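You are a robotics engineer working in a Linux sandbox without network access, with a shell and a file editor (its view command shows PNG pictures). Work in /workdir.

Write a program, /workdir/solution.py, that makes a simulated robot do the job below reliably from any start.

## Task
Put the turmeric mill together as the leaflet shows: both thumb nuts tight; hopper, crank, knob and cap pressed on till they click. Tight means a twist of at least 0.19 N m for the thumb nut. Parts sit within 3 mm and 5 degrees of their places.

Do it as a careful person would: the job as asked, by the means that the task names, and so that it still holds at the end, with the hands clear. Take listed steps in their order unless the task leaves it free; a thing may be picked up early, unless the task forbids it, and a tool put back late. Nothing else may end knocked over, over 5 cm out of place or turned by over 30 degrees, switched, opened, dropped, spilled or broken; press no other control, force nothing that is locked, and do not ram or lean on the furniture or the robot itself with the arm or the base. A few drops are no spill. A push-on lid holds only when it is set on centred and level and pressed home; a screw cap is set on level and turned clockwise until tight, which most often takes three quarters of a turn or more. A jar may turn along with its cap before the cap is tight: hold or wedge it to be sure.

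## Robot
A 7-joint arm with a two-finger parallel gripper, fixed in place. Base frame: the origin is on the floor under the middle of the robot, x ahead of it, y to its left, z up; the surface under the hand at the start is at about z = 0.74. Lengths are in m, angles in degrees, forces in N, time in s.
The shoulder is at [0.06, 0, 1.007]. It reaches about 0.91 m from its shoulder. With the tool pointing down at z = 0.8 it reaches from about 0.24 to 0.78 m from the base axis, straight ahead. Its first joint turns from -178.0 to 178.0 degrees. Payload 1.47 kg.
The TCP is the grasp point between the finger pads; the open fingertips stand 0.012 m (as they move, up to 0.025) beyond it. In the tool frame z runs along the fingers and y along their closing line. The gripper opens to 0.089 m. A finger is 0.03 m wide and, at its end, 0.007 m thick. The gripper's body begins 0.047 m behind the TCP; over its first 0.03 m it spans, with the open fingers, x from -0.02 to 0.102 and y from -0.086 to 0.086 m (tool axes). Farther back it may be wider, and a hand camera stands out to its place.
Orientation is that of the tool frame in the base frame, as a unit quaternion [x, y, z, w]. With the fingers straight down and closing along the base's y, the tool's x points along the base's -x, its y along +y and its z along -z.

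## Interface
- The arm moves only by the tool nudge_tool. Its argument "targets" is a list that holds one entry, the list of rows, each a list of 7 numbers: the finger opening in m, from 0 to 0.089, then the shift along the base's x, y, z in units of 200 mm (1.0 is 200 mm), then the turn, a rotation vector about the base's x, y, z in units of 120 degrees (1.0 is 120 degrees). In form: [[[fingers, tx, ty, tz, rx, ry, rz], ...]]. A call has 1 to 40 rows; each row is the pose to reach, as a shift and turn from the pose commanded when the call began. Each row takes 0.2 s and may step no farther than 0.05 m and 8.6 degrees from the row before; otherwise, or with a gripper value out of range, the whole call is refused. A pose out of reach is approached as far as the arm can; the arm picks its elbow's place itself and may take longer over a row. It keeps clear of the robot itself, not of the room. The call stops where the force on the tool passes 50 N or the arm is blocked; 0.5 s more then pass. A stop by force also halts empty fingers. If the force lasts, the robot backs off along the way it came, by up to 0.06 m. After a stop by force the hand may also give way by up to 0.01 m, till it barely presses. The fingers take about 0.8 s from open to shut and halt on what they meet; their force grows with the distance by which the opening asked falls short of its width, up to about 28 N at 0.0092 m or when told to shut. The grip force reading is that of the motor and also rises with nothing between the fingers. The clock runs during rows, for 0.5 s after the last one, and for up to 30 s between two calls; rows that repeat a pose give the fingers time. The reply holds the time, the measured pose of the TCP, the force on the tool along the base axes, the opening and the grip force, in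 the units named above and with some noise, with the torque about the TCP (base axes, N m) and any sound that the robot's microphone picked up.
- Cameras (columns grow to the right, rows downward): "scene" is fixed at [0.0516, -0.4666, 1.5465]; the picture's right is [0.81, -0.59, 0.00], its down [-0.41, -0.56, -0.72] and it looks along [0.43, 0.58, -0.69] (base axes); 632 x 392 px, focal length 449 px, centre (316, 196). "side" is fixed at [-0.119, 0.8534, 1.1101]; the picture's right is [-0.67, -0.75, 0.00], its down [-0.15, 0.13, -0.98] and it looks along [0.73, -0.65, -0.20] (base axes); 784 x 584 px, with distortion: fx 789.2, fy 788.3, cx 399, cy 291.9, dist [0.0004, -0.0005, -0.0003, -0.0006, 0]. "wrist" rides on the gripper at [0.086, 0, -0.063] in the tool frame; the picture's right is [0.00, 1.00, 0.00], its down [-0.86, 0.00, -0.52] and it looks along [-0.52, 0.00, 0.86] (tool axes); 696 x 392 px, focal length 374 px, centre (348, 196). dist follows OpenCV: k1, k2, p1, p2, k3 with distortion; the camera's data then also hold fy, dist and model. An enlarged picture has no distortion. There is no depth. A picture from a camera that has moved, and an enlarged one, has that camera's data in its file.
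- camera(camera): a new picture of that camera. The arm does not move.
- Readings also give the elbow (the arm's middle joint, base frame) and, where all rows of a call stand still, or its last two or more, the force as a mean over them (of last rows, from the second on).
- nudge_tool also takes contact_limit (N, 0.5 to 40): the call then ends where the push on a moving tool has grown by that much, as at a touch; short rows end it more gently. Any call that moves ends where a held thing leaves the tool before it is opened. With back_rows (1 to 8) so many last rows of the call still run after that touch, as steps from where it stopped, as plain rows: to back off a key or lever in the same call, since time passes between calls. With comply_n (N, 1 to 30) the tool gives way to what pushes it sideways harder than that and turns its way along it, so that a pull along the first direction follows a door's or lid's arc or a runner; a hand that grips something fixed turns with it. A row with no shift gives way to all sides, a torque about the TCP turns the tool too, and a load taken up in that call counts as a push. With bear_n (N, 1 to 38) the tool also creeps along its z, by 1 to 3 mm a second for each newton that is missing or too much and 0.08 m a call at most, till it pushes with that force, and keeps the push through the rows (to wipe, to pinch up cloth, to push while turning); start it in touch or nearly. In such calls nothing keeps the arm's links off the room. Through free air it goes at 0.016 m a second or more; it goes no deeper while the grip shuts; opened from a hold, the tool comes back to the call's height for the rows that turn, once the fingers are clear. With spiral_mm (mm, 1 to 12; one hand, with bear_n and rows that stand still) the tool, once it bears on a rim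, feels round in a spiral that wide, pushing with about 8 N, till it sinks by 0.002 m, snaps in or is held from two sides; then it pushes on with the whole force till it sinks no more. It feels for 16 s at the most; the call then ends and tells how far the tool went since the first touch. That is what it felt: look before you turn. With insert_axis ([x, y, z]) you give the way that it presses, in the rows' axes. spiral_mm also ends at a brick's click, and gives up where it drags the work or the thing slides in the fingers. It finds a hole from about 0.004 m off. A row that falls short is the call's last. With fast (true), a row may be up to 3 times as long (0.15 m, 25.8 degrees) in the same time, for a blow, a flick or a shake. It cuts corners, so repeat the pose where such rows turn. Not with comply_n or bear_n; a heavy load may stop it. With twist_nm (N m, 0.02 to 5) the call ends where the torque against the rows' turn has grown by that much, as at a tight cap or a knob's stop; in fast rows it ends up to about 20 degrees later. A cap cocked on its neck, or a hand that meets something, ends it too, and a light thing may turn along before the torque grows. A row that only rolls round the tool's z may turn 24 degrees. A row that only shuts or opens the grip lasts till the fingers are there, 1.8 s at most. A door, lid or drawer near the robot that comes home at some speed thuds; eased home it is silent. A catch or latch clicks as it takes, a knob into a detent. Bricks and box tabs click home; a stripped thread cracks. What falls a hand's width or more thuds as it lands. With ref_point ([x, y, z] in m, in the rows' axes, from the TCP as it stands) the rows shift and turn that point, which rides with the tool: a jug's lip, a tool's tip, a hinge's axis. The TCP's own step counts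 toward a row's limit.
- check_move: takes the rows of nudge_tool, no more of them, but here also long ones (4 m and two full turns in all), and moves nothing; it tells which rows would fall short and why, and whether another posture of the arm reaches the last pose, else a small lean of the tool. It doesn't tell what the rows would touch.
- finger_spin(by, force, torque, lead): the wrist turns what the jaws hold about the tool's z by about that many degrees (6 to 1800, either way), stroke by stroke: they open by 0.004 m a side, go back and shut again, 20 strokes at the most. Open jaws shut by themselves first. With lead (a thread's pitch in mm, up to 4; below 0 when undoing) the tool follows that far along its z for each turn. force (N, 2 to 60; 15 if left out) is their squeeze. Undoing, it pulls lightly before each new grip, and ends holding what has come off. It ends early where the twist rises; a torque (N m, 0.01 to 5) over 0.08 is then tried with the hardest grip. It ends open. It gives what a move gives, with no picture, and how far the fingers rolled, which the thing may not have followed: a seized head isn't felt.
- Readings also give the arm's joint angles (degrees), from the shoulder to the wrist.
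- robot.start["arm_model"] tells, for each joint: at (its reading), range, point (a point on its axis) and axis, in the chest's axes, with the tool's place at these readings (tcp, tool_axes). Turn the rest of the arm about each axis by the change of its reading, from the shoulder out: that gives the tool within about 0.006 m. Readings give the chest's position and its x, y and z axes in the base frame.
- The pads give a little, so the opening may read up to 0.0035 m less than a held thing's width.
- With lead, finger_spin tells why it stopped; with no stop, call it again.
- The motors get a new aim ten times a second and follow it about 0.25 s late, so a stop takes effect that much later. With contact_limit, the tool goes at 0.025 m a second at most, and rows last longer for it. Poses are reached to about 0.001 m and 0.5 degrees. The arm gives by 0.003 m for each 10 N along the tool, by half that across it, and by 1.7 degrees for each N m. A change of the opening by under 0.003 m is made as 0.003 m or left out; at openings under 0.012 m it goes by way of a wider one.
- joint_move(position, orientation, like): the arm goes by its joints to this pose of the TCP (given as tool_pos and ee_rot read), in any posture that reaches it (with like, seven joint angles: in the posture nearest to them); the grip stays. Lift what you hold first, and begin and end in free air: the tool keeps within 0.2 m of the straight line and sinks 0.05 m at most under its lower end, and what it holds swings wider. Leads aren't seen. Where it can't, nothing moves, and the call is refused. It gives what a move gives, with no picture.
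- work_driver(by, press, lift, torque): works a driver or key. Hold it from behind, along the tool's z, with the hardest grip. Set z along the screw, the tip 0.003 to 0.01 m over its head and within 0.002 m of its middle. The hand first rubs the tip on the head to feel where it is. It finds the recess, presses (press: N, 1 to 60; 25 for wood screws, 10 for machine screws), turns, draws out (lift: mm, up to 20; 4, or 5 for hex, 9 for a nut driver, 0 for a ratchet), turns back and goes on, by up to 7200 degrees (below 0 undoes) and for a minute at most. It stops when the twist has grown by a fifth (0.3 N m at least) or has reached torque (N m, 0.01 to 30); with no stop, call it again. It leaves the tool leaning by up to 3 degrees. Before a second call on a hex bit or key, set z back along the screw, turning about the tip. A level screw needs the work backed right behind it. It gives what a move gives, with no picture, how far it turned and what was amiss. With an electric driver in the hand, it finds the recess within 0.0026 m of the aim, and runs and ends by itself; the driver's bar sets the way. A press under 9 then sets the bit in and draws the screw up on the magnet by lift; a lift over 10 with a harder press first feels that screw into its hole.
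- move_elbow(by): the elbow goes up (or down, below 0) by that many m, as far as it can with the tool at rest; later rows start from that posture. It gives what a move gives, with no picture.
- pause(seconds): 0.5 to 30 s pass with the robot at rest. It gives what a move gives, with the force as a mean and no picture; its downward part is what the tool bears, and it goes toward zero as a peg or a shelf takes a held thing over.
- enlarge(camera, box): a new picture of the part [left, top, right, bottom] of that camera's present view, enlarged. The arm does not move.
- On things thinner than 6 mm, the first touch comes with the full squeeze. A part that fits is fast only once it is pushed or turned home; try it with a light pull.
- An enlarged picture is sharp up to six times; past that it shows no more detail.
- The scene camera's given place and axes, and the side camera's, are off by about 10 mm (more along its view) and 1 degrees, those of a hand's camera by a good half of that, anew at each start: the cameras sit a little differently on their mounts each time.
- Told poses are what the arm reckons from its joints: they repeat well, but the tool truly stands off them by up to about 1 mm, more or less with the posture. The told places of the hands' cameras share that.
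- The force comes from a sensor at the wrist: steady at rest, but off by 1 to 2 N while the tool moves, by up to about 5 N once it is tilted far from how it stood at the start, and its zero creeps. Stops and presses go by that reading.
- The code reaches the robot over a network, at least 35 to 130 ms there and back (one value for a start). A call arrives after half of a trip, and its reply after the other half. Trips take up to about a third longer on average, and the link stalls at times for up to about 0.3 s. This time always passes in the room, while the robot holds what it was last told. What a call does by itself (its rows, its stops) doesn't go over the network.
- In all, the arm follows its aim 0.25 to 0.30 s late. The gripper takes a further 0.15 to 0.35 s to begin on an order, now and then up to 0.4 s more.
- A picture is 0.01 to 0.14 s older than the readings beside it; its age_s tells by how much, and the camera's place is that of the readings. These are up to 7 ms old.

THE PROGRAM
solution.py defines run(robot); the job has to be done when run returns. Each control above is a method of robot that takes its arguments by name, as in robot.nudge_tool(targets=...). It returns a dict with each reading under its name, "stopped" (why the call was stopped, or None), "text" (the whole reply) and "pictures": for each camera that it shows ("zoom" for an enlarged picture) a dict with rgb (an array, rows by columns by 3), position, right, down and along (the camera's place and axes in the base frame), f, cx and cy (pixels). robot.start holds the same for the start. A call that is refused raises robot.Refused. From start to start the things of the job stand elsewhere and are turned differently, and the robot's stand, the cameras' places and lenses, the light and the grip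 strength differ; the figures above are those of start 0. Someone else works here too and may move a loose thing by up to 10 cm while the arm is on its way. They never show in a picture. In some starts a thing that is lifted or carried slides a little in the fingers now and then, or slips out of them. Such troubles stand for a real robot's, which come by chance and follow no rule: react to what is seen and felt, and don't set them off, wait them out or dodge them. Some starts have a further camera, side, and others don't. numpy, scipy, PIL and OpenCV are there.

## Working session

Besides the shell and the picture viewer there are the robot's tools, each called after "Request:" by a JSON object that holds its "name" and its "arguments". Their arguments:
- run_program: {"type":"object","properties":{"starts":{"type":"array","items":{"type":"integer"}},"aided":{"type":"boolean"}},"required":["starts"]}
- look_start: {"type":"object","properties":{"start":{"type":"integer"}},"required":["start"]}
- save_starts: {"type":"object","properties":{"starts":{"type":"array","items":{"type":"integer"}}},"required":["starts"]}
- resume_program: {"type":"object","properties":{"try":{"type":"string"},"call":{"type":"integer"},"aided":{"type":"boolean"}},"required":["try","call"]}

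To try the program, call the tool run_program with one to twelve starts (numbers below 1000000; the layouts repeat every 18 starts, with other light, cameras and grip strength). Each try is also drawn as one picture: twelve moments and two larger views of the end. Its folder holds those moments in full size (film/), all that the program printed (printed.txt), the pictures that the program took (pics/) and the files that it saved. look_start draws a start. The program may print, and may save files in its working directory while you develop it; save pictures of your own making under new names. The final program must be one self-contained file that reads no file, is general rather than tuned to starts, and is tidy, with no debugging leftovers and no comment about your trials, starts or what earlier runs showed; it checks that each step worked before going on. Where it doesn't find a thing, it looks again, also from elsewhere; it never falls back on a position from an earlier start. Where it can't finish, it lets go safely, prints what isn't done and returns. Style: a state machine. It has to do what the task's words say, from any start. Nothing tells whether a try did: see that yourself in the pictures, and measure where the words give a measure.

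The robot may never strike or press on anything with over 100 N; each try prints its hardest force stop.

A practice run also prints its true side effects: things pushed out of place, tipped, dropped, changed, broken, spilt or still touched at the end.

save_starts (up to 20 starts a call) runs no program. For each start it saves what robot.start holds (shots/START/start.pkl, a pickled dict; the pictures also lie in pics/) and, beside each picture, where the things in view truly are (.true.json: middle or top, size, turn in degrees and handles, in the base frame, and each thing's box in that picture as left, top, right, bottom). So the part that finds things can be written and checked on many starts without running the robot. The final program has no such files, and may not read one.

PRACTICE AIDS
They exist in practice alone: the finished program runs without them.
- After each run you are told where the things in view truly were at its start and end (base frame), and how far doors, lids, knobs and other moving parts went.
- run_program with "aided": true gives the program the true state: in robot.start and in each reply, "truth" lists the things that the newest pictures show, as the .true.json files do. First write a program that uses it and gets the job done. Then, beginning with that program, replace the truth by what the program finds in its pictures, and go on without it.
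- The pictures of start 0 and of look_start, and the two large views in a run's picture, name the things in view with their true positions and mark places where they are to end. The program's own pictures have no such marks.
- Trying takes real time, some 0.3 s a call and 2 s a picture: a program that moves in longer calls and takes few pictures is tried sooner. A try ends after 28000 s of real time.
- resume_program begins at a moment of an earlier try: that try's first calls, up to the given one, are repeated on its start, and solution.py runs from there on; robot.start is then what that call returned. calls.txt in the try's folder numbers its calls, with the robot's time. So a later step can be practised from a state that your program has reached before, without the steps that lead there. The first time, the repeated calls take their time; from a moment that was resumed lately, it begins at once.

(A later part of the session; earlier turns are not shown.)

```bash
cd /workdir && ls dev && wc -l dev/p*.py
```

```text
__pycache__
build.py
fake.py
fix0.pkl
fix1.pkl
fix12.pkl
fix15.pkl
fix2.pkl
fix3.pkl
fix4.pkl
fix6.pkl
fix7.pkl
fix9.pkl
lib0.py
m_mill.py
m_parts.py
meas.py
mont.py
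mount0.pkl
mounts.pkl
p0_head.py
p1_shapes.py
p2_parts.py
p3_vision.py
p4_arm.py
p5_plan.py
p6_bench.py
p7_hand.py
p8_job.py
t_find.py
t_parts.py
x_dev.py
x_e1.py
x_e2.py
x_lib.py
x_survey.py
x_t.py
x_views.py
x_views2.py
  101 dev/p0_head.py
  144 dev/p1_shapes.py
  169 dev/p2_parts.py
  288 dev/p3_vision.py
  183 dev/p4_arm.py
  163 dev/p5_plan.py
  253 dev/p6_bench.py
   80 dev/p7_hand.py
  352 dev/p8_job.py
 1733 total
```

```bash
cd /workdir && cat dev/p0_head.py dev/p1_shapes.py dev/p2_parts.py
```

```text
"""Puts the turmeric mill together as its leaflet shows.

The hand camera does the seeing: drawn shapes are fitted to the edges in its pictures.
A state machine takes the parts in the leaflet's order: find, pick, fit, check.
"""
import copy
import itertools
import math
from dataclasses import dataclass
from functools import cached_property, lru_cache

import cv2
import numpy as np
from scipy.optimize import least_squares
from scipy.spatial.distance import cdist
from scipy.spatial.transform import Rotation

MM = 0.001
TABLE_Z = 0.74
UP = np.array([0.0, 0.0, 1.0])


# ---------------------------------------------------------------- geometry

def unit(v):
    return v / (np.linalg.norm(v, axis=-1, keepdims=True) + 1e-12)


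def wrap(angle, period=360.0):
    return (angle + period / 2) % period - period / 2


def turn(vector):
    """The rotation matrix of a rotation vector in degrees."""
    return Rotation.from_rotvec(np.asarray(vector, float), degrees=True).as_matrix()


def turn_vector(matrix):
    return Rotation.from_matrix(matrix).as_rotvec(degrees=True)


def heading(v):
    return math.degrees(math.atan2(v[1], v[0]))


def level(angle):
    """The level unit vector with this heading."""
    return np.array([math.cos(math.radians(angle)), math.sin(math.radians(angle)), 0.0])


def angle_between(a, b):
    return math.degrees(math.atan2(np.linalg.norm(np.cross(a, b)), np.dot(a, b)))


class Pose:
    """A place p and an attitude R."""

    def __init__(self, p=(0, 0, 0), R=None):
        self.p = np.array(p, float)
        self.R = np.eye(3) if R is None else np.array(R, float)

    def __matmul__(self, other):
        return Pose(self.p + self.R @ other.p, self.R @ other.R)

    def inverse(self):
        return Pose(-self.R.T @ self.p, self.R.T)

    def outer(self, points):
        return np.asarray(points) @ self.R.T + self.p

    def inner(self, points):
        return (np.asarray(points) - self.p) @ self.R

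    def shifted(self, by):
        return Pose(self.p + by, self.R)

    def turned(self, vector, about=None):
        about = self.p if about is None else about
        R = turn(vector)
        return Pose(about + R @ (self.p - about), R @ self.R)

    def towards(self, other, share):
        step = turn_vector(other.R @ self.R.T)
        return Pose(self.p + share * (other.p - self.p), turn(share * step) @ self.R)

    def gap(self, other):
        """Distance and angle to another pose."""
        return np.linalg.norm(other.p - self.p), np.linalg.norm(turn_vector(other.R @ self.R.T))

    @property
    def axis(self):
        return self.R[:, 2]

    @property
    def yaw(self):
        return heading(self.R[:, 0])


def upright(p, yaw=0.0):
    return Pose(p, turn([0, 0, yaw]))


# ---------------------------------------------------------------- shapes (given in mm)

class Turned:
    """A round piece: (z, radius) pairs from the bottom up. A cut takes material away."""

    def __init__(self, profile, at=(0, 0), cut=False):
        self.z, self.r = np.array(profile, float).T * MM
        self.at, self.cut = np.array([*at, 0.0]) * MM, cut
        self.low = self.at + [-self.r.max(), -self.r.max(), self.z[0]]
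        self.high = self.at + [self.r.max(), self.r.max(), self.z[-1]]

    def depth(self, P):
        z = P[..., 2]
        side = np.interp(z, self.z, self.r) - np.hypot(P[..., 0] - self.at[0], P[..., 1] - self.at[1])
        return np.minimum(side, np.minimum(z - self.z[0], self.z[-1] - z))

    def ring(self, z, r, step):
        a = np.linspace(0, 2 * np.pi, max(10, int(2 * np.pi * r / step)), endpoint=False)
        out = np.c_[np.cos(a), np.sin(a), 0 * a]
        return self.at + z * UP + r * out, np.cross(UP, out)

    def hull(self, step):
        between = np.arange(self.z[0] + 2 * step, self.z[-1] - step, 2 * step)
        rings = [*zip(self.z, self.r), *zip(between, np.interp(between, self.z, self.r))]
        return np.vstack([self.ring(z, r, step)[0] for z, r in rings])

    def edges(self, eye, step):
        for z, r in zip(self.z, self.r):
            yield self.ring(z, r, step)
        if self.cut:
            return
        e = eye - self.at
        for z0, r0, z1, r1 in zip(self.z, self.r, self.z[1:], self.r[1:]):
            if z1 - z0 < 1.2 * MM:
                continue
            cosine = (r0 + (r1 - r0) / (z1 - z0) * (e[2] - z0)) / (math.hypot(e[0], e[1]) + 1e-9)
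            if abs(cosine) < 1:
                for side in (-1, 1):
                    out = level(heading(e) + side * math.degrees(math.acos(cosine)))
                    yield line_points(self.at + z0 * UP + r0 * out, self.at + z1 * UP + r1 * out, step)


class Prism:
    """A convex outline, its corners anticlockwise, drawn up from z0 to z1."""

    def __init__(self, corners, z0, z1, cut=False):
        self.corners = np.c_[np.array(corners, float) * MM, np.zeros(len(corners))]
        self.z0, self.z1, self.cut = z0 * MM, z1 * MM, cut
        self.normals = unit(np.cross(np.roll(self.corners, -1, 0) - self.corners, UP))
        self.offsets = (self.normals * self.corners).sum(1)
        self.low, self.high = self.corners.min(0) + self.z0 * UP, self.corners.max(0) + self.z1 * UP

    def depth(self, P):
        depth = np.minimum(P[..., 2] - self.z0, self.z1 - P[..., 2])
        for normal, offset in zip(self.normals, self.offsets):
            depth = np.minimum(depth, offset - P[..., 0] * normal[0] - P[..., 1] * normal[1])
        return depth

    def hull(self, step):
        return np.vstack([points for points, _ in self.edges(None, step)])

    def edges(self, eye, step):
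        for a, b in zip(self.corners, np.roll(self.corners, -1, 0)):
            yield line_points(a + self.z0 * UP, b + self.z0 * UP, step)
            yield line_points(a + self.z1 * UP, b + self.z1 * UP, step)
            yield line_points(a + self.z0 * UP, a + self.z1 * UP, step)


def line_points(a, b, step):
    count = max(1, round(np.linalg.norm(b - a) / step))
    share = (np.arange(count)[:, None] + 0.5) / count
    return a + share * (b - a), np.tile(unit(b - a), (count, 1))


def box(x0, x1, y0, y1, z0, z1, cut=False):
    return Prism([(x0, y0), (x1, y0), (x1, y1), (x0, y1)], z0, z1, cut)


def hexagon(flats, z0, z1, cut=False):
    return Prism([flats / math.sqrt(3) * level(30 + 60 * k)[:2] for k in range(6)], z0, z1, cut)


def bore(radius, z0, z1, at=(0, 0)):
    return Turned([(z0, radius), (z1, radius)], at, cut=True)


class Shape:
    """A solid made of pieces."""

    def __init__(self, *pieces):
        self.pieces = pieces
        self.low = np.min([piece.low for piece in pieces], 0)
        self.high = np.max([piece.high for piece in pieces], 0)
        self.middle = (self.low + self.high) / 2
        self.size = float((self.high - self.low).max())
        self.lumps = [piece.hull(4 * MM) for piece in pieces if not piece.cut]
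        self.hull = np.vstack(self.lumps)

    def contains(self, P, margin):
        """Which points lie deeper in the material than margin (or near it, if that is negative)."""
        P = np.asarray(P)
        found = np.zeros(P.shape[:-1], bool)
        near = ((P > self.low + min(margin, 0)) & (P < self.high - min(margin, 0))).all(-1)
        Q = P[near]
        inside = np.zeros(len(Q), bool)
        for piece in self.pieces:
            if not piece.cut:
                inside |= piece.depth(Q) > margin
        for piece in self.pieces:
            if piece.cut:
                inside &= piece.depth(Q) < -margin
        found[near] = inside
        return found

    def hides(self, P, eye):
        """Which points the solid hides from the eye."""
        rays = unit(eye - P)
        with np.errstate(divide="ignore", invalid="ignore"):
            ends = np.stack([(self.low - P) / rays, (self.high - P) / rays])
        first = np.maximum(np.nanmax(ends.min(0), 1), 0.3 * MM)
        last = np.nanmin(ends.max(0), 1)
        through = np.flatnonzero(last > first)
        share = np.linspace(0, 1, 48) ** 1.6
        along = first[through, None] + (last - first)[through, None] * share
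        hidden = np.zeros(len(P), bool)
        hidden[through] = self.contains(P[through, None] + along[..., None] * rays[through, None], 0.1 * MM).any(1)
        return hidden

    def edges(self, eye, step):
        """Points on the edges that the eye sees, and the edges' directions."""
        parts = [edge for piece in self.pieces for edge in piece.edges(eye, step)]
        P, T = np.vstack([p for p, _ in parts]), np.vstack([t for _, t in parts])
        seen = ~self.hides(P, eye)
        return P[seen], T[seen]

    @lru_cache(maxsize=None)
    def sketch(self, bearing, slant):
        """A few of the edge points that are seen from this direction."""
        way = math.sin(math.radians(slant)) * level(bearing) + math.cos(math.radians(slant)) * UP
        P, T = self.edges(self.middle + 0.35 * way, self.size / 16)
        chosen = np.linspace(0, len(P) - 1, min(len(P), 90)).astype(int)
        return P[chosen], T[chosen]


# ---------------------------------------------------------------- the mill and its parts
# The mill's axes, as the leaflet's reader sees it: x to the right, y to the back, z up from the table.

POST_X = 50
PIN_X = 66


def mill_shape():
    pieces = [box(-68.6, 68.6, -47.4, 47.4, 0.8, 9.8), box(-31, 31, 31.4, 36, 9.8, 21.8),
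              Turned([(53.9, 27), (80, 27), (80, 24.5), (87.1, 24.5), (88, 23.6)]),
              hexagon(37, 62, 87.2, cut=True), hexagon(39, 87.9, 88, cut=True),
              bore(5.35, 66.3, 66.4), bore(7.35, 66.3, 66.4)]
    for side in (-1, 1):
        pieces += [Turned([(9.8, 8), (133.6, 8), (133.6, 3), (157, 3), (158, 2)], (side * POST_X, 0)),
                   box(side * 28.8 - 2.1, side * 28.8 + 2.1, -39.5, 31.4, 9.8, 17.3),
                   box(side * 34.5 - 8.5, side * 34.5 + 8.5, -6.8, 6.8, 57, 72.9)]
        pieces += [Turned([(9.8, 4.1), (10.6, 4.1)], (side * 59.2, y)) for y in (-37.1, 37.1)]
    return Shape(*pieces)


def leaflet_shape():
    shape = Shape(box(-211, 211, 0, 2, 0, 297), box(-202, 202, -0.01, 0, 7.5, 93), *LEAFLET_PLAN.pieces)
    shape.hull = MM * np.array([(x, 0, z) for x in np.linspace(-211, 211, 43) for z in np.linspace(0, 297, 31)])
    return shape


def tube(profile, radius):
    return Shape(Turned(profile), bore(radius, profile[0][0], profile[-1][0]))


@dataclass(frozen=True)
class Hold:
    """Where the jaws take a part (mm): about this point, reaching dip below it, turned by a multiple of step."""
    point: tuple
    width: float
    dip: float
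    spin: float = 0
    step: float = 15


@dataclass(frozen=True)
class Kind:
    """A kind of part. The first hold is the one for fitting it; period is the turn after which it looks the same.

    tilts are the angles of its axis from the vertical at which it can rest, the one that it comes in first.
    """
    name: str
    colour: str
    shape: Shape
    holds: tuple = ()
    period: float = 0
    tilts: tuple = (0, 90, 180)

    def stance(self, tilt):
        return resting(self.shape, turn([0, tilt, 0]), np.zeros(3))


def resting(shape, R, spot):
    """The pose of a shape with this attitude whose middle is over a spot of the table."""
    middle = R @ shape.middle
    return Pose(spot - [middle[0], middle[1], 0 if R[2, 2] > 0.9999 else (shape.hull @ R[2]).min()], R)


MILL = Kind("mill", "green", mill_shape())
LEAFLET_PLAN = Shape(box(98, 179.5, -0.01, 0, 24.5, 79.4))
LEAFLET_STANCE = Pose([0, 0, 2 * MM], turn([-30, 0, 0]))
LEAFLET = Kind("leaflet", "green", leaflet_shape())
HOLDER = Kind("spindle holder", "wood", Shape(box(-34, 34, -34, 34, 0, 4), box(-21.5, 21.5, -21.5, 21.5, 4, 29.3),
                                              bore(6, 4, 29.3)), period=90, tilts=(0,))
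RING_BURR = Kind("ring burr", "dark", Shape(hexagon(36, 0, 34), bore(13.4, 0, 34)),
                 (Hold((0, 0, 29), 36, 7, 90, 60),), period=60)
SCOOP = Kind("scoop", "wood", Shape(box(-25.7, 25.7, -30.6, 30.6, 0.4, 33.6), box(-6.9, 6.9, -71.5, -30.6, 13.3, 26),
                                    box(-21.6, 21.6, -26.7, 26.7, 5, 33.6, cut=True)),
             (Hold((0, -54, 20), 14, 8, 90, 180), Hold((0, 0, 24), 51.4, 10, 90, 180)), period=360)
SPINDLE = Kind("spindle", "steel", Shape(Turned([(0, 4), (1, 5), (119.5, 5), (119.5, 3.5), (128, 3.5), (129, 2.5)])),
               (Hold((0, 0, 100), 10, 14),), tilts=(90,))
SPACER = Kind("spacer", "brass", tube([(0.3, 8), (11.7, 8)], 5.35), (Hold((0, 0, 6), 16, 4),), tilts=(0, 90))
CONE_BURR = Kind("cone burr", "dark", tube([(0, 12.2), (16, 8), (27, 8)], 5.35), (Hold((0, 0, 22), 16, 5),),
                 tilts=(0, 99, 180))
AUGER = Kind("auger", "orange", Shape(Turned([(0, 7.9), (20, 7.9)]), Turned([(3, 10.5), (16.5, 10.5)]), bore(5.8, 0, 20)),
             (Hold((0, 0, 10), 21, 7),), tilts=(0, 90))
HOPPER = Kind("hopper", "brass", Shape(Turned([(0, 28), (16.5, 28), (35, 37), (43.7, 37)]),
                                       Turned([(0, 24.9), (16.5, 24.9), (33, 34.1), (43.7, 34.1)], cut=True)),
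              (Hold((0, 0, 39), 74, 5),), tilts=(0, 76, 180))
BRIDGE = Kind("bridge", "green", Shape(box(-61.9, 61.9, -12.9, 12.9, 0.2, 9.7), bore(8.25, 0.2, 9.7),
                                       bore(3.35, 0.2, 9.7, (-POST_X, 0)), bore(3.35, 0.2, 9.7, (POST_X, 0))),
              (Hold((0, 0, 5), 25.8, 3, 0, 180),), period=180, tilts=(0,))
BUSH = Kind("bush", "brass", tube([(0, 7.8), (9, 7.8), (9, 11.5), (17.9, 11.5)], 5.35), (Hold((0, 0, 13.5), 23, 3),))
THUMB_NUT = Kind("thumb nut", "dark", tube([(0, 7.5), (5, 7.5), (5, 12.7), (13.8, 12.7)], 3.45),
                 (Hold((0, 0, 9.5), 25.4, 4),))
FINENESS_RING = Kind("fineness ring", "steel", tube([(0.3, 17.6), (10.2, 17.6), (11, 17)], 5.5),
                     (Hold((0, 0, 5.5), 35.2, 3.5),), tilts=(0, 90))
CRANK = Kind("crank", "dark", Shape(Turned([(0.2, 11), (11.7, 11)]), box(9, 73.9, -6.9, 6.9, 0.6, 7.6), bore(5.3, 0.2, 11.7),
                                    Turned([(7.6, 4), (23.2, 4), (24.2, 3)], (PIN_X, 0))),
             (Hold((0, 0, 6), 22, 4, 0, 180),), period=360, tilts=(0,))
CAP = Kind("cap", "red", Shape(Turned([(0, 9), (12, 9), (14.6, 7.7)]), bore(3.9, 0, 9)), (Hold((0, 0, 7), 18, 4),))
KNOB = Kind("knob", "wood", Shape(Turned([(0, 9), (15.3, 9), (21, 13), (30.2, 13), (35, 10.3), (38, 5.5)]), bore(4.7, 0, 15)),
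            (Hold((0, 0, 26), 26, 9),), tilts=(90, 0))


@dataclass(frozen=True, eq=False)
class Job:
    """One part of the leaflet. Heights are those of the part's foot over the table, in mm.

    The part meets its mate at entry and is let go at release. yaws are the hand's, in the mill's axes.
    press is the opening with which the fingertips press the part home, and top the height at which they do.
    """
    kind: Kind
    seat: tuple
    entry: float
    release: float
    mate: Kind = None
    yaws: tuple = (0, 180)
    leans: tuple = (0, 10, 20)
    press: float = None
    top: float = None


JOBS = [
    Job(RING_BURR, (0, 0, 62), 88, 67, yaws=(30, 150, 210, 330)),
    Job(SCOOP, (0, 0.8, 9.6), 10, 10, yaws=(270,), leans=(15, 25)),
    Job(SPINDLE, (0, 0, 56), 96, 56, leans=(0, 10, 20, 30, 40)),
    Job(SPACER, (0, 0, 66.5), 185, 120, SPINDLE),
    Job(CONE_BURR, (0, 0, 78.5), 185, 105, SPINDLE),
    Job(AUGER, (0, 0, 105.5), 185, 119, SPINDLE),
    Job(HOPPER, (0, 0, 80), 185, 88, press=64, top=124),
    Job(BRIDGE, (0, 0, 134), 185, 134),
    Job(BUSH, (0, 0, 135), 185, 135, SPINDLE),
    Job(THUMB_NUT, (-POST_X, 0, 144), 158, 149, leans=(0,)),
    Job(THUMB_NUT, (POST_X, 0, 144), 158, 149, leans=(0,)),
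    Job(FINENESS_RING, (0, 0, 153), 185, 153, SPINDLE),
    Job(CRANK, (0, 0, 164), 185, 165, SPINDLE, yaws=(180, 0), press=12, top=176),
    Job(CAP, (0, 0, 176), 185, 177, SPINDLE, press=0, top=191),
    Job(KNOB, (PIN_X, 0, 172), 188, 173, CRANK, yaws=(0, 180, 270), press=0, top=210),
]


@dataclass(eq=False)
class Thing:
    """Something on the table or on the mill, and how surely it was seen."""
    kind: Kind
    pose: Pose
    score: float = 1.0
    loose: bool = True

    @property
    def shape(self):
        return self.kind.shape

    @property
    def points(self):
        return self.pose.outer(self.shape.hull)

    @property
    def middle(self):
        return self.pose.outer(self.shape.middle)

    @property
    def tilt(self):
        return angle_between(self.pose.axis, UP)

    @property
    def turns(self):
        """Whether a turn about the vertical shows."""
        return bool(self.kind.period) or abs(self.pose.axis[2]) < 0.9

    def at(self, pose):
        return Thing(self.kind, pose, self.score)
```

```bash
cd /workdir && cat dev/p3_vision.py dev/p4_arm.py
```

```text
# ---------------------------------------------------------------- seeing

WIDE_OPEN = 0.089
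TOLD_CAMERA = Pose([0.0862, 0, -0.0632], turn([0, -31.13, 0]) @ turn([0, 0, 90]))


class View:
    """A picture with its camera. The camera's x is right, its y down, its z ahead."""

    def __init__(self, picture, mount, opening=WIDE_OPEN):
        axes = np.array([picture["right"], picture["down"], picture["along"]]).T
        self.told = Pose(picture["position"], Rotation.from_matrix(axes).as_matrix())
        self.mount = mount
        self.f, self.centre = picture["f"], np.array([picture["cx"], picture["cy"]]) - 0.5
        self.rgb = np.ascontiguousarray(picture["rgb"])
        self.extent = np.array(self.rgb.shape[1::-1])
        self.tones = cv2.GaussianBlur(np.log(self.rgb.astype(np.float32) + 20), (0, 0), 0.8)
        self.tool = self.told @ TOLD_CAMERA.inverse()
        self.opening = opening

    @property
    def camera(self):
        return self.told @ self.mount

    def project(self, P, camera=None):
        Q = (camera or self.camera).inner(P)
        return self.centre + self.f * Q[..., :2] / np.maximum(Q[..., 2:], 1e-3)

    def rays(self, pixels):
        Q = (np.asarray(pixels, float) - self.centre) / self.f
        return np.concatenate([Q, np.ones_like(Q[..., :1])], -1) @ self.camera.R.T

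    def at_height(self, pixels, z):
        rays, eye = self.rays(pixels), self.camera.p
        return eye + rays * (z - eye[2]) / np.minimum(rays[..., 2:], -1e-3)

    def pixel_size(self, point):
        return max(self.camera.inner(point)[2], 0.02) / self.f

    def shows(self, pixels, margin=2):
        return ((pixels > margin) & (pixels < self.extent - 1 - margin)).all(-1)

    def sample(self, image, pixels):
        pixels = np.asarray(pixels, np.float32)
        flat = pixels.reshape(len(pixels), -1, 2)
        values = cv2.remap(image, flat, None, cv2.INTER_LINEAR, borderMode=cv2.BORDER_REPLICATE)
        return values.reshape(pixels.shape[:-1] + image.shape[2:])

    def silhouette(self, shape, pose):
        mask = np.zeros(self.extent[::-1], np.uint8)
        for lump in shape.lumps:
            points = pose.outer(lump)
            pixels = self.project(points[self.camera.inner(points)[:, 2] > 0.02])
            if len(pixels) > 2:
                cv2.fillConvexPoly(mask, cv2.convexHull(np.int32(pixels * 8)), 1, shift=3)
        return mask


class Outline:
    """The edges of a shape that one view should show."""

    NOISE = 0.012
    CLEAR = 0.03

    def __init__(self, view, shape, pose, screens=(), count=60):
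        self.view = view
        eye = view.camera.p
        self.pixel = view.pixel_size(pose.outer(shape.middle))
        P, T = shape.edges(pose.inner(eye), max(shape.size / count, 2.5 * self.pixel))
        seen = view.shows(view.project(pose.outer(P)), 3)
        for screen, place in screens:
            seen &= ~screen.hides(place.inner(pose.outer(P)), place.inner(eye))
        self.P, self.T, self.share = P[seen], T[seen], seen.mean()

    def pixels(self, pose):
        """Where the edge points fall, and the directions across the edges."""
        pixels = self.view.project(pose.outer(self.P))
        along = unit(self.view.project(pose.outer(self.P + 0.1 * MM * self.T)) - pixels)
        return pixels, along[:, ::-1] * [-1, 1]

    def match(self, pose, reach):
        """The likeliest edge within reach pixels of each point: its offset, normal and strength."""
        pixels, across = self.pixels(pose)
        span = int(reach) + 1
        line = pixels[:, None] + np.arange(-span - 2, span + 3)[:, None] * across[:, None]
        beside = across[:, None, ::-1] * [-1, 1]
        tones = sum(self.view.sample(self.view.tones, line + k * beside) for k in (-1.5, 0, 1.5)) / 3
        slope = np.linalg.norm(tones[:, 2:] - tones[:, :-2], axis=2) / 2
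        steps = np.arange(-span, span + 1)
        left, mid, right = slope[:, :-2], slope[:, 1:-1], slope[:, 2:]
        strength = np.where((mid > left) & (mid >= right), np.clip(mid - self.NOISE, 0, None), 0)
        strength = strength / (strength + self.CLEAR)
        best = (strength * np.exp(-2 * (steps / reach) ** 2)).argmax(1)
        pick = np.arange(len(best)), best
        bend = np.minimum(left[pick] - 2 * mid[pick] + right[pick], -1e-9)
        return steps[best] + np.clip(0.5 * (left[pick] - right[pick]) / bend, -0.5, 0.5), across, strength[pick]

    def equations(self, pose, pivot, reach):
        """How far (mm) each point is from its edge, and how shifting and turning the shape or the camera acts on that."""
        reach = max(reach * MM / self.pixel, 2.0)
        offset, across, strength = self.match(pose, reach)
        X, camera = pose.outer(self.P), self.view.camera
        Q = camera.inner(X)
        pull = np.c_[across, -(across * Q[:, :2]).sum(1) / Q[:, 2]]
        push = pull @ camera.R.T
        degree = math.radians(1) / MM
        J = np.c_[push, np.cross(X - pivot, push) * degree, -pull, -np.cross(Q, pull) * degree]
        size = Q[:, 2] / self.view.f / MM
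        return J, offset * size, strength / (0.4 + size) ** 2, reach * size / 2.5

    def support(self, pose):
        """For each point, how plainly the picture has an edge there (0 to 1)."""
        reach = max(0.7 * MM / self.pixel, 2.0)
        offset, _, strength = self.match(pose, reach)
        return np.minimum(1.5 * strength, 1) * np.exp(-3 * (offset / reach) ** 2)


def fit(views, shape, pose, slack, reaches=(3, 2, 1.2, 0.7, 0.5), screens=(), pivot=None, axes=None, mount=None):
    """Draws a shape onto the edges in the views. Returns its pose and the share of its edges that is seen.

    slack tells how far it may be off: three shifts (mm) and three turns (degrees) along the axes.
    A given mount is the camera's, and is put right as well.
    """
    pivot = shape.middle if pivot is None else pivot
    axes = np.eye(3) if axes is None else axes
    slack = np.r_[slack, (10, 10, 10, 1, 1, 1) if mount else np.zeros(6)]
    ways = np.kron(np.diag([1, 1, 0, 0]), axes) + np.kron(np.diag([0, 0, 1, 1]), np.eye(3))
    ways = (ways * slack)[:, slack > 0]
    gone = np.zeros(ways.shape[1])
    drawn_at = None
    for reach in reaches:
        if drawn_at is None or mount or np.any(np.array(pose.gap(drawn_at)) > (0.8 * MM, 2)):
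            outlines = [Outline(view, shape, pose, screens) for view in views]
            outlines, drawn_at = [outline for outline in outlines if len(outline.P) > 5], pose
        if not outlines:
            return pose, 0.0
        rows = [outline.equations(pose, pose.outer(pivot), reach) for outline in outlines]
        J, miss, weight, scale = (np.concatenate(column) for column in zip(*rows))
        J, x = J @ ways, np.zeros(len(gone))
        for _ in range(5):
            w = weight / (1 + ((J @ x - miss) / scale) ** 2) ** 2
            x = np.linalg.solve(J.T @ (w[:, None] * J) + np.eye(len(x)), J.T @ (w * miss) - gone)
        gone += x
        step = ways @ x
        pose = pose.turned(step[3:6], pose.outer(pivot)).shifted(step[:3] * MM)
        if mount:
            mount.p, mount.R = mount.outer(step[6:9] * MM), mount.R @ turn(step[9:])
    return pose, float(np.concatenate([outline.support(pose) for outline in outlines]).mean())


# A hue is the pair log(red / green), log(blue / green), less the table's: its angle, spread and least size.
HUES = {"red": (-3, 22, 0.45), "orange": (-45, 16, 0.55), "wood": (-56, 14, 0.24),
        "brass": (-75, 12, 0.33), "green": (196, 25, 0.18)}


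def shades(view):
    return cv2.GaussianBlur(np.log(view.rgb.astype(np.float32) + 8), (0, 0), 0.8)


def ramp(value, none, full):
    return np.clip((value - none) / (full - none), 0, 1)


def blurred(image, sigma):
    return cv2.GaussianBlur(image, (0, 0), sigma)


def widened(mask, radius):
    return cv2.dilate(mask, cv2.getStructuringElement(cv2.MORPH_ELLIPSE, (2 * int(radius) + 1,) * 2))


class Finder:
    """Searches one view for shapes that rest on the table: by colour first, then by their edges."""

    GRID = 36

    def __init__(self, view, table_shade, table_z, screens=()):
        self.view, self.table_z = view, table_z
        self.screens = [(finger_shape(view.opening), view.tool), *screens]
        self.pixel = view.pixel_size(view.at_height(view.centre, table_z))
        self.free = np.ones(view.extent[::-1], np.float32)
        for shape, pose in self.screens:
            self.free[widened(view.silhouette(shape, pose), 1 + 2 * MM / self.pixel) > 0] = 0
        red, green, blue = cv2.split(shades(view) - table_shade.astype(np.float32))
        self.strength, self.hue = cv2.cartToPolar(red - green, blue - green, angleInDegrees=True)
        light = (red + green + blue) / 3
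        self.contrast = light - self.surroundings(np.where(self.free > 0, light, 0))

    def surroundings(self, image):
        """The median over a hand's width about each pixel."""
        small = cv2.resize(image, None, fx=self.pixel / 0.005, fy=self.pixel / 0.005, interpolation=cv2.INTER_AREA)
        small = cv2.medianBlur(np.uint8(np.clip(small * 64 + 160, 0, 255)), 21)
        return cv2.resize((np.float32(small) - 160) / 64, image.shape[::-1])

    @lru_cache(maxsize=16)
    def colour(self, name):
        """For each pixel, how well it suits a colour (0 to 1)."""
        if name in HUES:
            angle, spread, least = HUES[name]
            suits = np.exp(-0.5 * (wrap(self.hue - angle) / spread) ** 4) * ramp(self.strength, 0.75 * least, 1.15 * least)
        elif name == "dark":
            suits = ramp(self.strength, 0.24, 0.14) * ramp(self.contrast, -0.3, -0.6)
        else:
            detail = np.abs(self.contrast - blurred(self.contrast, 2 * MM / self.pixel))
            suits = ramp(self.strength, 0.26, 0.16) * ramp(blurred(detail, 3 * MM / self.pixel), 0.012, 0.05)
            suits *= ramp(self.contrast, -1.0, -0.7)
        return np.float32(suits * self.free)

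    def seeds(self, colour, size):
        """Pixels about which a thing of this colour and size may lie."""
        amount = blurred(self.colour(colour), size / 6 / self.pixel)
        span = 2 * int(size / 2.5 / self.pixel) + 1
        rows, columns = np.nonzero((amount == cv2.dilate(amount, np.ones((span, span)))) & (amount > 0.15))
        seeds = []
        for k in np.argsort(-amount[rows, columns]):
            pixel = np.array([columns[k], rows[k]], float)
            if all(np.abs(pixel - other).max() > span / 2 for other in seeds):
                seeds.append(pixel)
        return seeds

    def patch(self, pixel, size, colour):
        """A coarse view about a pixel, with the edge strength in eight directions and the colour."""
        view, half = self.view, int(1.4 * self.GRID)
        scale = min(1.0, self.GRID * view.pixel_size(view.at_height(pixel, self.table_z)) / size)
        patch = copy.copy(view)
        patch.f, patch.centre = view.f * scale, (view.centre - pixel) * scale + half
        patch.extent = np.array([2 * half + 1] * 2)
        span = round(patch.extent[0] / scale)
        corner = np.array([[1, 0, (span - 1) / 2 - pixel[0]], [0, 1, (span - 1) / 2 - pixel[1]]])
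        tones, colour, free = (cv2.resize(cv2.warpAffine(layer, corner, (span, span)), tuple(patch.extent),
                                          interpolation=cv2.INTER_AREA)
                               for layer in (view.tones, self.colour(colour), self.free))
        gx, gy = (cv2.Sobel(tones, -1, *way, scale=1 / 8) for way in ((1, 0), (0, 1)))
        slopes = np.array([np.linalg.norm(gx * way[0] + gy * way[1], axis=2) for way in map(level, np.arange(8) * 22.5)])
        slopes = np.clip(slopes - np.roll(slopes, 4, 0) - Outline.NOISE, 0, None) * (cv2.erode(free, None) > 0.9)
        edges = np.array([blurred(cv2.dilate(layer / (layer + 0.05), None), 0.8) for layer in np.float32(slopes)])
        return patch, edges, colour

    def slide(self, patch, edges, colour, shape, pose, reach):
        """Slides a shape over a patch. Returns the best score and the pose that has it."""
        middle = pose.outer(shape.middle)
        way = pose.inner(patch.camera.p) - shape.middle
        P, T = shape.sketch(15 * round(heading(way) / 15), 10 * round(angle_between(way, UP) / 10))
        pixels = patch.project(pose.outer(P))
        along = patch.project(pose.outer(P + MM * T)) - pixels
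        layer = np.round(np.arctan2(along[:, 0], -along[:, 1]) / np.pi * 8).astype(int) % 8
        column, row = np.clip(np.round(pixels).astype(int) - reach, 0, patch.extent - 2 * reach - 1).T
        windows = np.lib.stride_tricks.sliding_window_view(edges, (2 * reach + 1,) * 2, (1, 2))
        inside = patch.silhouette(shape, pose)[reach:-reach, reach:-reach]
        rim = widened(inside, 4) - widened(inside, 1)
        kernel = np.float32(inside / max(inside.sum(), 1) - 0.7 * rim / max(rim.sum(), 1))
        score = windows[layer, row, column].mean(0) * (0.2 + cv2.matchTemplate(colour, kernel, cv2.TM_CCORR))
        best = np.array(np.unravel_index(score.argmax(), score.shape))[::-1] - reach
        return score.max(), pose.shifted(patch.at_height(patch.project(middle) + best, middle[2]) - middle)

    def suit(self, shape, pose, colour):
        """How well the colour fills a shape's silhouette and ends at its rim."""
        inside = self.view.silhouette(shape, pose)
        gap = 1 + 1.5 * MM / self.pixel
        rim = widened(inside, 3 * gap) - widened(inside, gap)
        shares = [(self.colour(colour) * mask).sum() / max((self.free * mask).sum(), 1) for mask in (inside, rim)]
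        return float(ramp(shares[0], 0, 0.6) * (1 - 0.7 * shares[1]))

    def search(self, shape, colour, stance, yaws, within):
        """Yields (score, pose) for each place where the shape may stand in its stance."""
        height = self.table_z + stance.outer(shape.middle)[2]
        for seed in self.seeds(colour, shape.size):
            spot = self.view.at_height(seed, height)
            if not within(spot):
                continue
            patch = self.patch(seed, shape.size, colour)
            poses = [upright([0, 0, self.table_z], yaw) @ stance for yaw in yaws]
            poses = [pose.shifted(spot - pose.outer(shape.middle)) for pose in poses]
            tries = sorted((self.slide(*patch, shape, pose, self.GRID // 2) for pose in poses), key=lambda t: -t[0])
            tries = [self.slide(*patch, shape, pose, 4) for _, pose in tries[:6]]
            score, pose = max(tries, key=lambda t: t[0])
            if score > 0.12:
                yield self.judge(shape, colour, pose, len(yaws) > 1)

    def judge(self, shape, colour, pose, turns):
        """Fits a shape that is roughly in place. Returns its score and pose."""
        reach = max(shape.size / self.GRID * 1.5, 2.5 * self.pixel) / MM
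        pose, support = fit([self.view], shape, pose, (5, 5, 0, 0, 0, 10 * turns),
                            reach * np.array([1, 0.7, 0.4, 0.2]), self.screens)
        seen = min(1.0, 1.25 * Outline(self.view, shape, pose, self.screens).share)
        return support * seen * self.suit(shape, pose, colour), pose


# ---------------------------------------------------------------- the arm

FINGERS_DOWN = np.diag([-1.0, 1.0, -1.0])


def tool_attitude(yaw, lean=0.0):
    """Fingers down with the camera toward yaw + 180; a positive lean lifts the camera's side."""
    return turn([0, 0, yaw]) @ turn([0, lean, 0]) @ FINGERS_DOWN


def tip_length(opening):
    """How far the fingertips stand beyond the TCP."""
    return math.sqrt(0.055 ** 2 - (opening / 2 - 0.009) ** 2) - 0.030


def tilt_and_yaw(R):
    """Splits a tool attitude into a turn about the vertical and a tilt that follows it."""
    hinge = np.cross(-UP, R[:, 2])
    tilt = unit(hinge) * angle_between(-UP, R[:, 2])
    return tilt, heading((turn(-tilt) @ R @ FINGERS_DOWN)[:, 0])


class Kinematics:
    """Tells which poses the arm reaches, and where its links then are."""

    def __init__(self, start):
        model = start["arm_model"]
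        chest = np.array(start["chest position"])
        self.at = np.radians(model["at"])
        self.low, self.high = np.radians(model["range"]).T
        self.points = np.array(model["point"]) + chest
        self.axes = unit(np.array(model["axis"]))
        self.tool = Pose(model["tcp"] + chest, Rotation.from_matrix(np.array(model["tool_axes"]).T).as_matrix())
        self.shoulder = self.points[1]

    def forward(self, q):
        """The tool's pose, and a point and the axis of each joint."""
        turns = Rotation.from_rotvec(self.axes * (q - self.at)[:, None]).as_matrix()
        R, t = np.eye(3), np.zeros(3)
        points, axes = np.empty((7, 3)), np.empty((7, 3))
        for k in range(7):
            points[k], axes[k] = R @ self.points[k] + t, R @ self.axes[k]
            R = R @ turns[k]
            t = points[k] - R @ self.points[k]
        return Pose(t, R) @ self.tool, points, axes

    def solve(self, goal):
        """Joint angles in degrees with the elbow up, or None where the pose is out of reach."""
        wrist = goal.p - 0.247 * goal.axis - self.shoulder
        if not 0.2 < np.linalg.norm(wrist) < 0.73:
            return None
        azimuth = heading(wrist)
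        q = np.radians([azimuth, 10, 0, 90, 0, 75, wrap(azimuth - 180 - tilt_and_yaw(goal.R)[1])])
        moving = [0, 1, 3, 4, 5, 6]
        for _ in range(25):
            pose, points, axes = self.forward(q)
            miss = np.r_[goal.p - pose.p, 0.2 * np.radians(turn_vector(goal.R @ pose.R.T))]
            if np.linalg.norm(miss) < 0.3 * MM:
                q[6] = wrap(q[6], 2 * np.pi)
                inside = ((q > self.low + 0.03) & (q < self.high - 0.03)).all()
                return np.degrees(q) if inside and q[3] < math.radians(170) else None
            J = np.vstack([np.cross(axes, pose.p - points).T, 0.2 * axes.T])[:, moving]
            step = np.linalg.solve(J.T @ J + 1e-5 * np.eye(6), J.T @ miss)
            q[moving] += step * min(1.0, 0.5 / np.abs(step).max())
        return None

    def links(self, joints):
        """Points along the forearm and the wrist."""
        pose, points, axes = self.forward(np.radians(joints))
        bend = points[4] + axes[4] * np.dot(points[3] - points[4], axes[4])
        chain = [points[3], bend, points[4], points[6] - 0.097 * pose.axis, points[6]]
        return np.vstack([line_points(a, b, 0.025)[0] for a, b in zip(chain, chain[1:])])


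class Arm:
    """Moves and pictures. Rows count from the pose last commanded, which is kept as aim."""

    def __init__(self, robot):
        self.robot = robot
        self.reading = robot.start
        self.opening = WIDE_OPEN
        self.kinematics = Kinematics(robot.start)
        self.mount = Pose()
        self.offsets = []
        self.sounds = ""
        self.lens = self.view(robot.start["pictures"]["wrist"])
        self.aim = self.pose

    @property
    def read_pose(self):
        return Pose(self.reading["tool_pos"], Rotation.from_quat(self.reading["ee_rot"]).as_matrix())

    @property
    def pose(self):
        """The tool's pose, without the steady offset between its reading and the camera's."""
        offset = np.median(self.offsets, 0)
        return self.read_pose.shifted(offset[:3]).turned(offset[3:])

    @property
    def joints(self):
        return np.array(self.reading["joint angles"])

    @property
    def width(self):
        return self.reading["grip_width"]

    @property
    def force(self):
        return np.array(self.reading["wrist_force"])

    @property
    def hand_camera(self):
        """The camera's pose in the tool's frame."""
        return TOLD_CAMERA @ self.mount

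    def call(self, control, aim=None, **arguments):
        """Runs a control that should end at aim. Returns why it stopped, if it did."""
        self.reading = getattr(self.robot, control)(**arguments)
        self.sounds += self.reading.get("heard") or ""
        stopped = self.reading["stopped"]
        give = (4 + 0.9 * np.linalg.norm(self.force)) * MM
        self.aim = self.pose if aim is None or stopped or self.pose.gap(aim)[0] > give else aim
        return stopped

    def send(self, poses, **options):
        """Runs through the poses, one a row."""
        for first in range(0, len(poses), 40):
            batch, origin = poses[first:first + 40], self.aim
            rows = [[self.opening, *(pose.p - origin.p) / 0.2, *turn_vector(pose.R @ origin.R.T) / 120] for pose in batch]
            aim = None if "bear_n" in options else batch[-1]
            if self.call("nudge_tool", aim, targets=[np.array(rows).tolist()], **options) or self.aim is not aim:
                break
        return self.reading["stopped"]

    def line(self, goal, step=0.03, rest=1, **options):
        """Goes straight to a pose."""
        return self.send(straight(self.aim, goal, step) + [goal] * rest, **options)

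    def shift(self, by, **options):
        return self.line(self.aim.shifted(by), **options)

    def stand(self, rows=2, **options):
        return self.send([self.aim] * rows, **options)

    def set_opening(self, opening):
        self.opening = float(np.clip(opening, 0.0, WIDE_OPEN))
        self.stand(2)

    def swing(self, goal, joints):
        """Goes to a pose by the joints, in free air."""
        offset = np.median(self.offsets, 0)
        told = goal.shifted(-offset[:3]).turned(-offset[3:])
        return self.call("joint_move", goal, position=told.p.tolist(), like=joints.tolist(),
                         orientation=Rotation.from_matrix(told.R).as_quat().tolist())

    def view(self, picture):
        view, read = View(picture, self.mount, self.width), self.read_pose
        self.offsets.append(np.r_[view.tool.p - read.p, turn_vector(view.tool.R @ read.R.T)])
        return view

    def look(self, point=None, span=None):
        """A picture from the hand; with a point, enlarged so that it is span high there."""
        if point is not None:
            Q = (self.pose @ self.hand_camera).inner(point)
            half = max(self.lens.f * span / Q[2] / 2, self.lens.extent[1] / 12) * self.lens.extent / self.lens.extent[1]
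            if half[1] < 0.45 * self.lens.extent[1]:
                middle = np.clip(self.lens.centre + self.lens.f * Q[:2] / Q[2], half, self.lens.extent - half)
                frame = [int(round(edge)) for edge in (*(middle - half), *(middle + half))]
                return self.view(self.robot.enlarge(camera="wrist", box=frame)["pictures"]["zoom"])
        return self.view(self.robot.camera(camera="wrist")["pictures"]["wrist"])

    def facing(self, point, distance, R, row=0.0):
        """The tool pose from which the camera sees a point; row is its angle below the picture's middle."""
        sight = distance * np.array([0, math.sin(math.radians(row)), math.cos(math.radians(row))])
        return Pose(point - R @ self.hand_camera.outer(sight), R)


def straight(start, goal, step):
    distance, angle = start.gap(goal)
    count = max(1, math.ceil(distance / step), math.ceil(angle / 8))
    return [start.towards(goal, k / count) for k in range(1, count + 1)]
```

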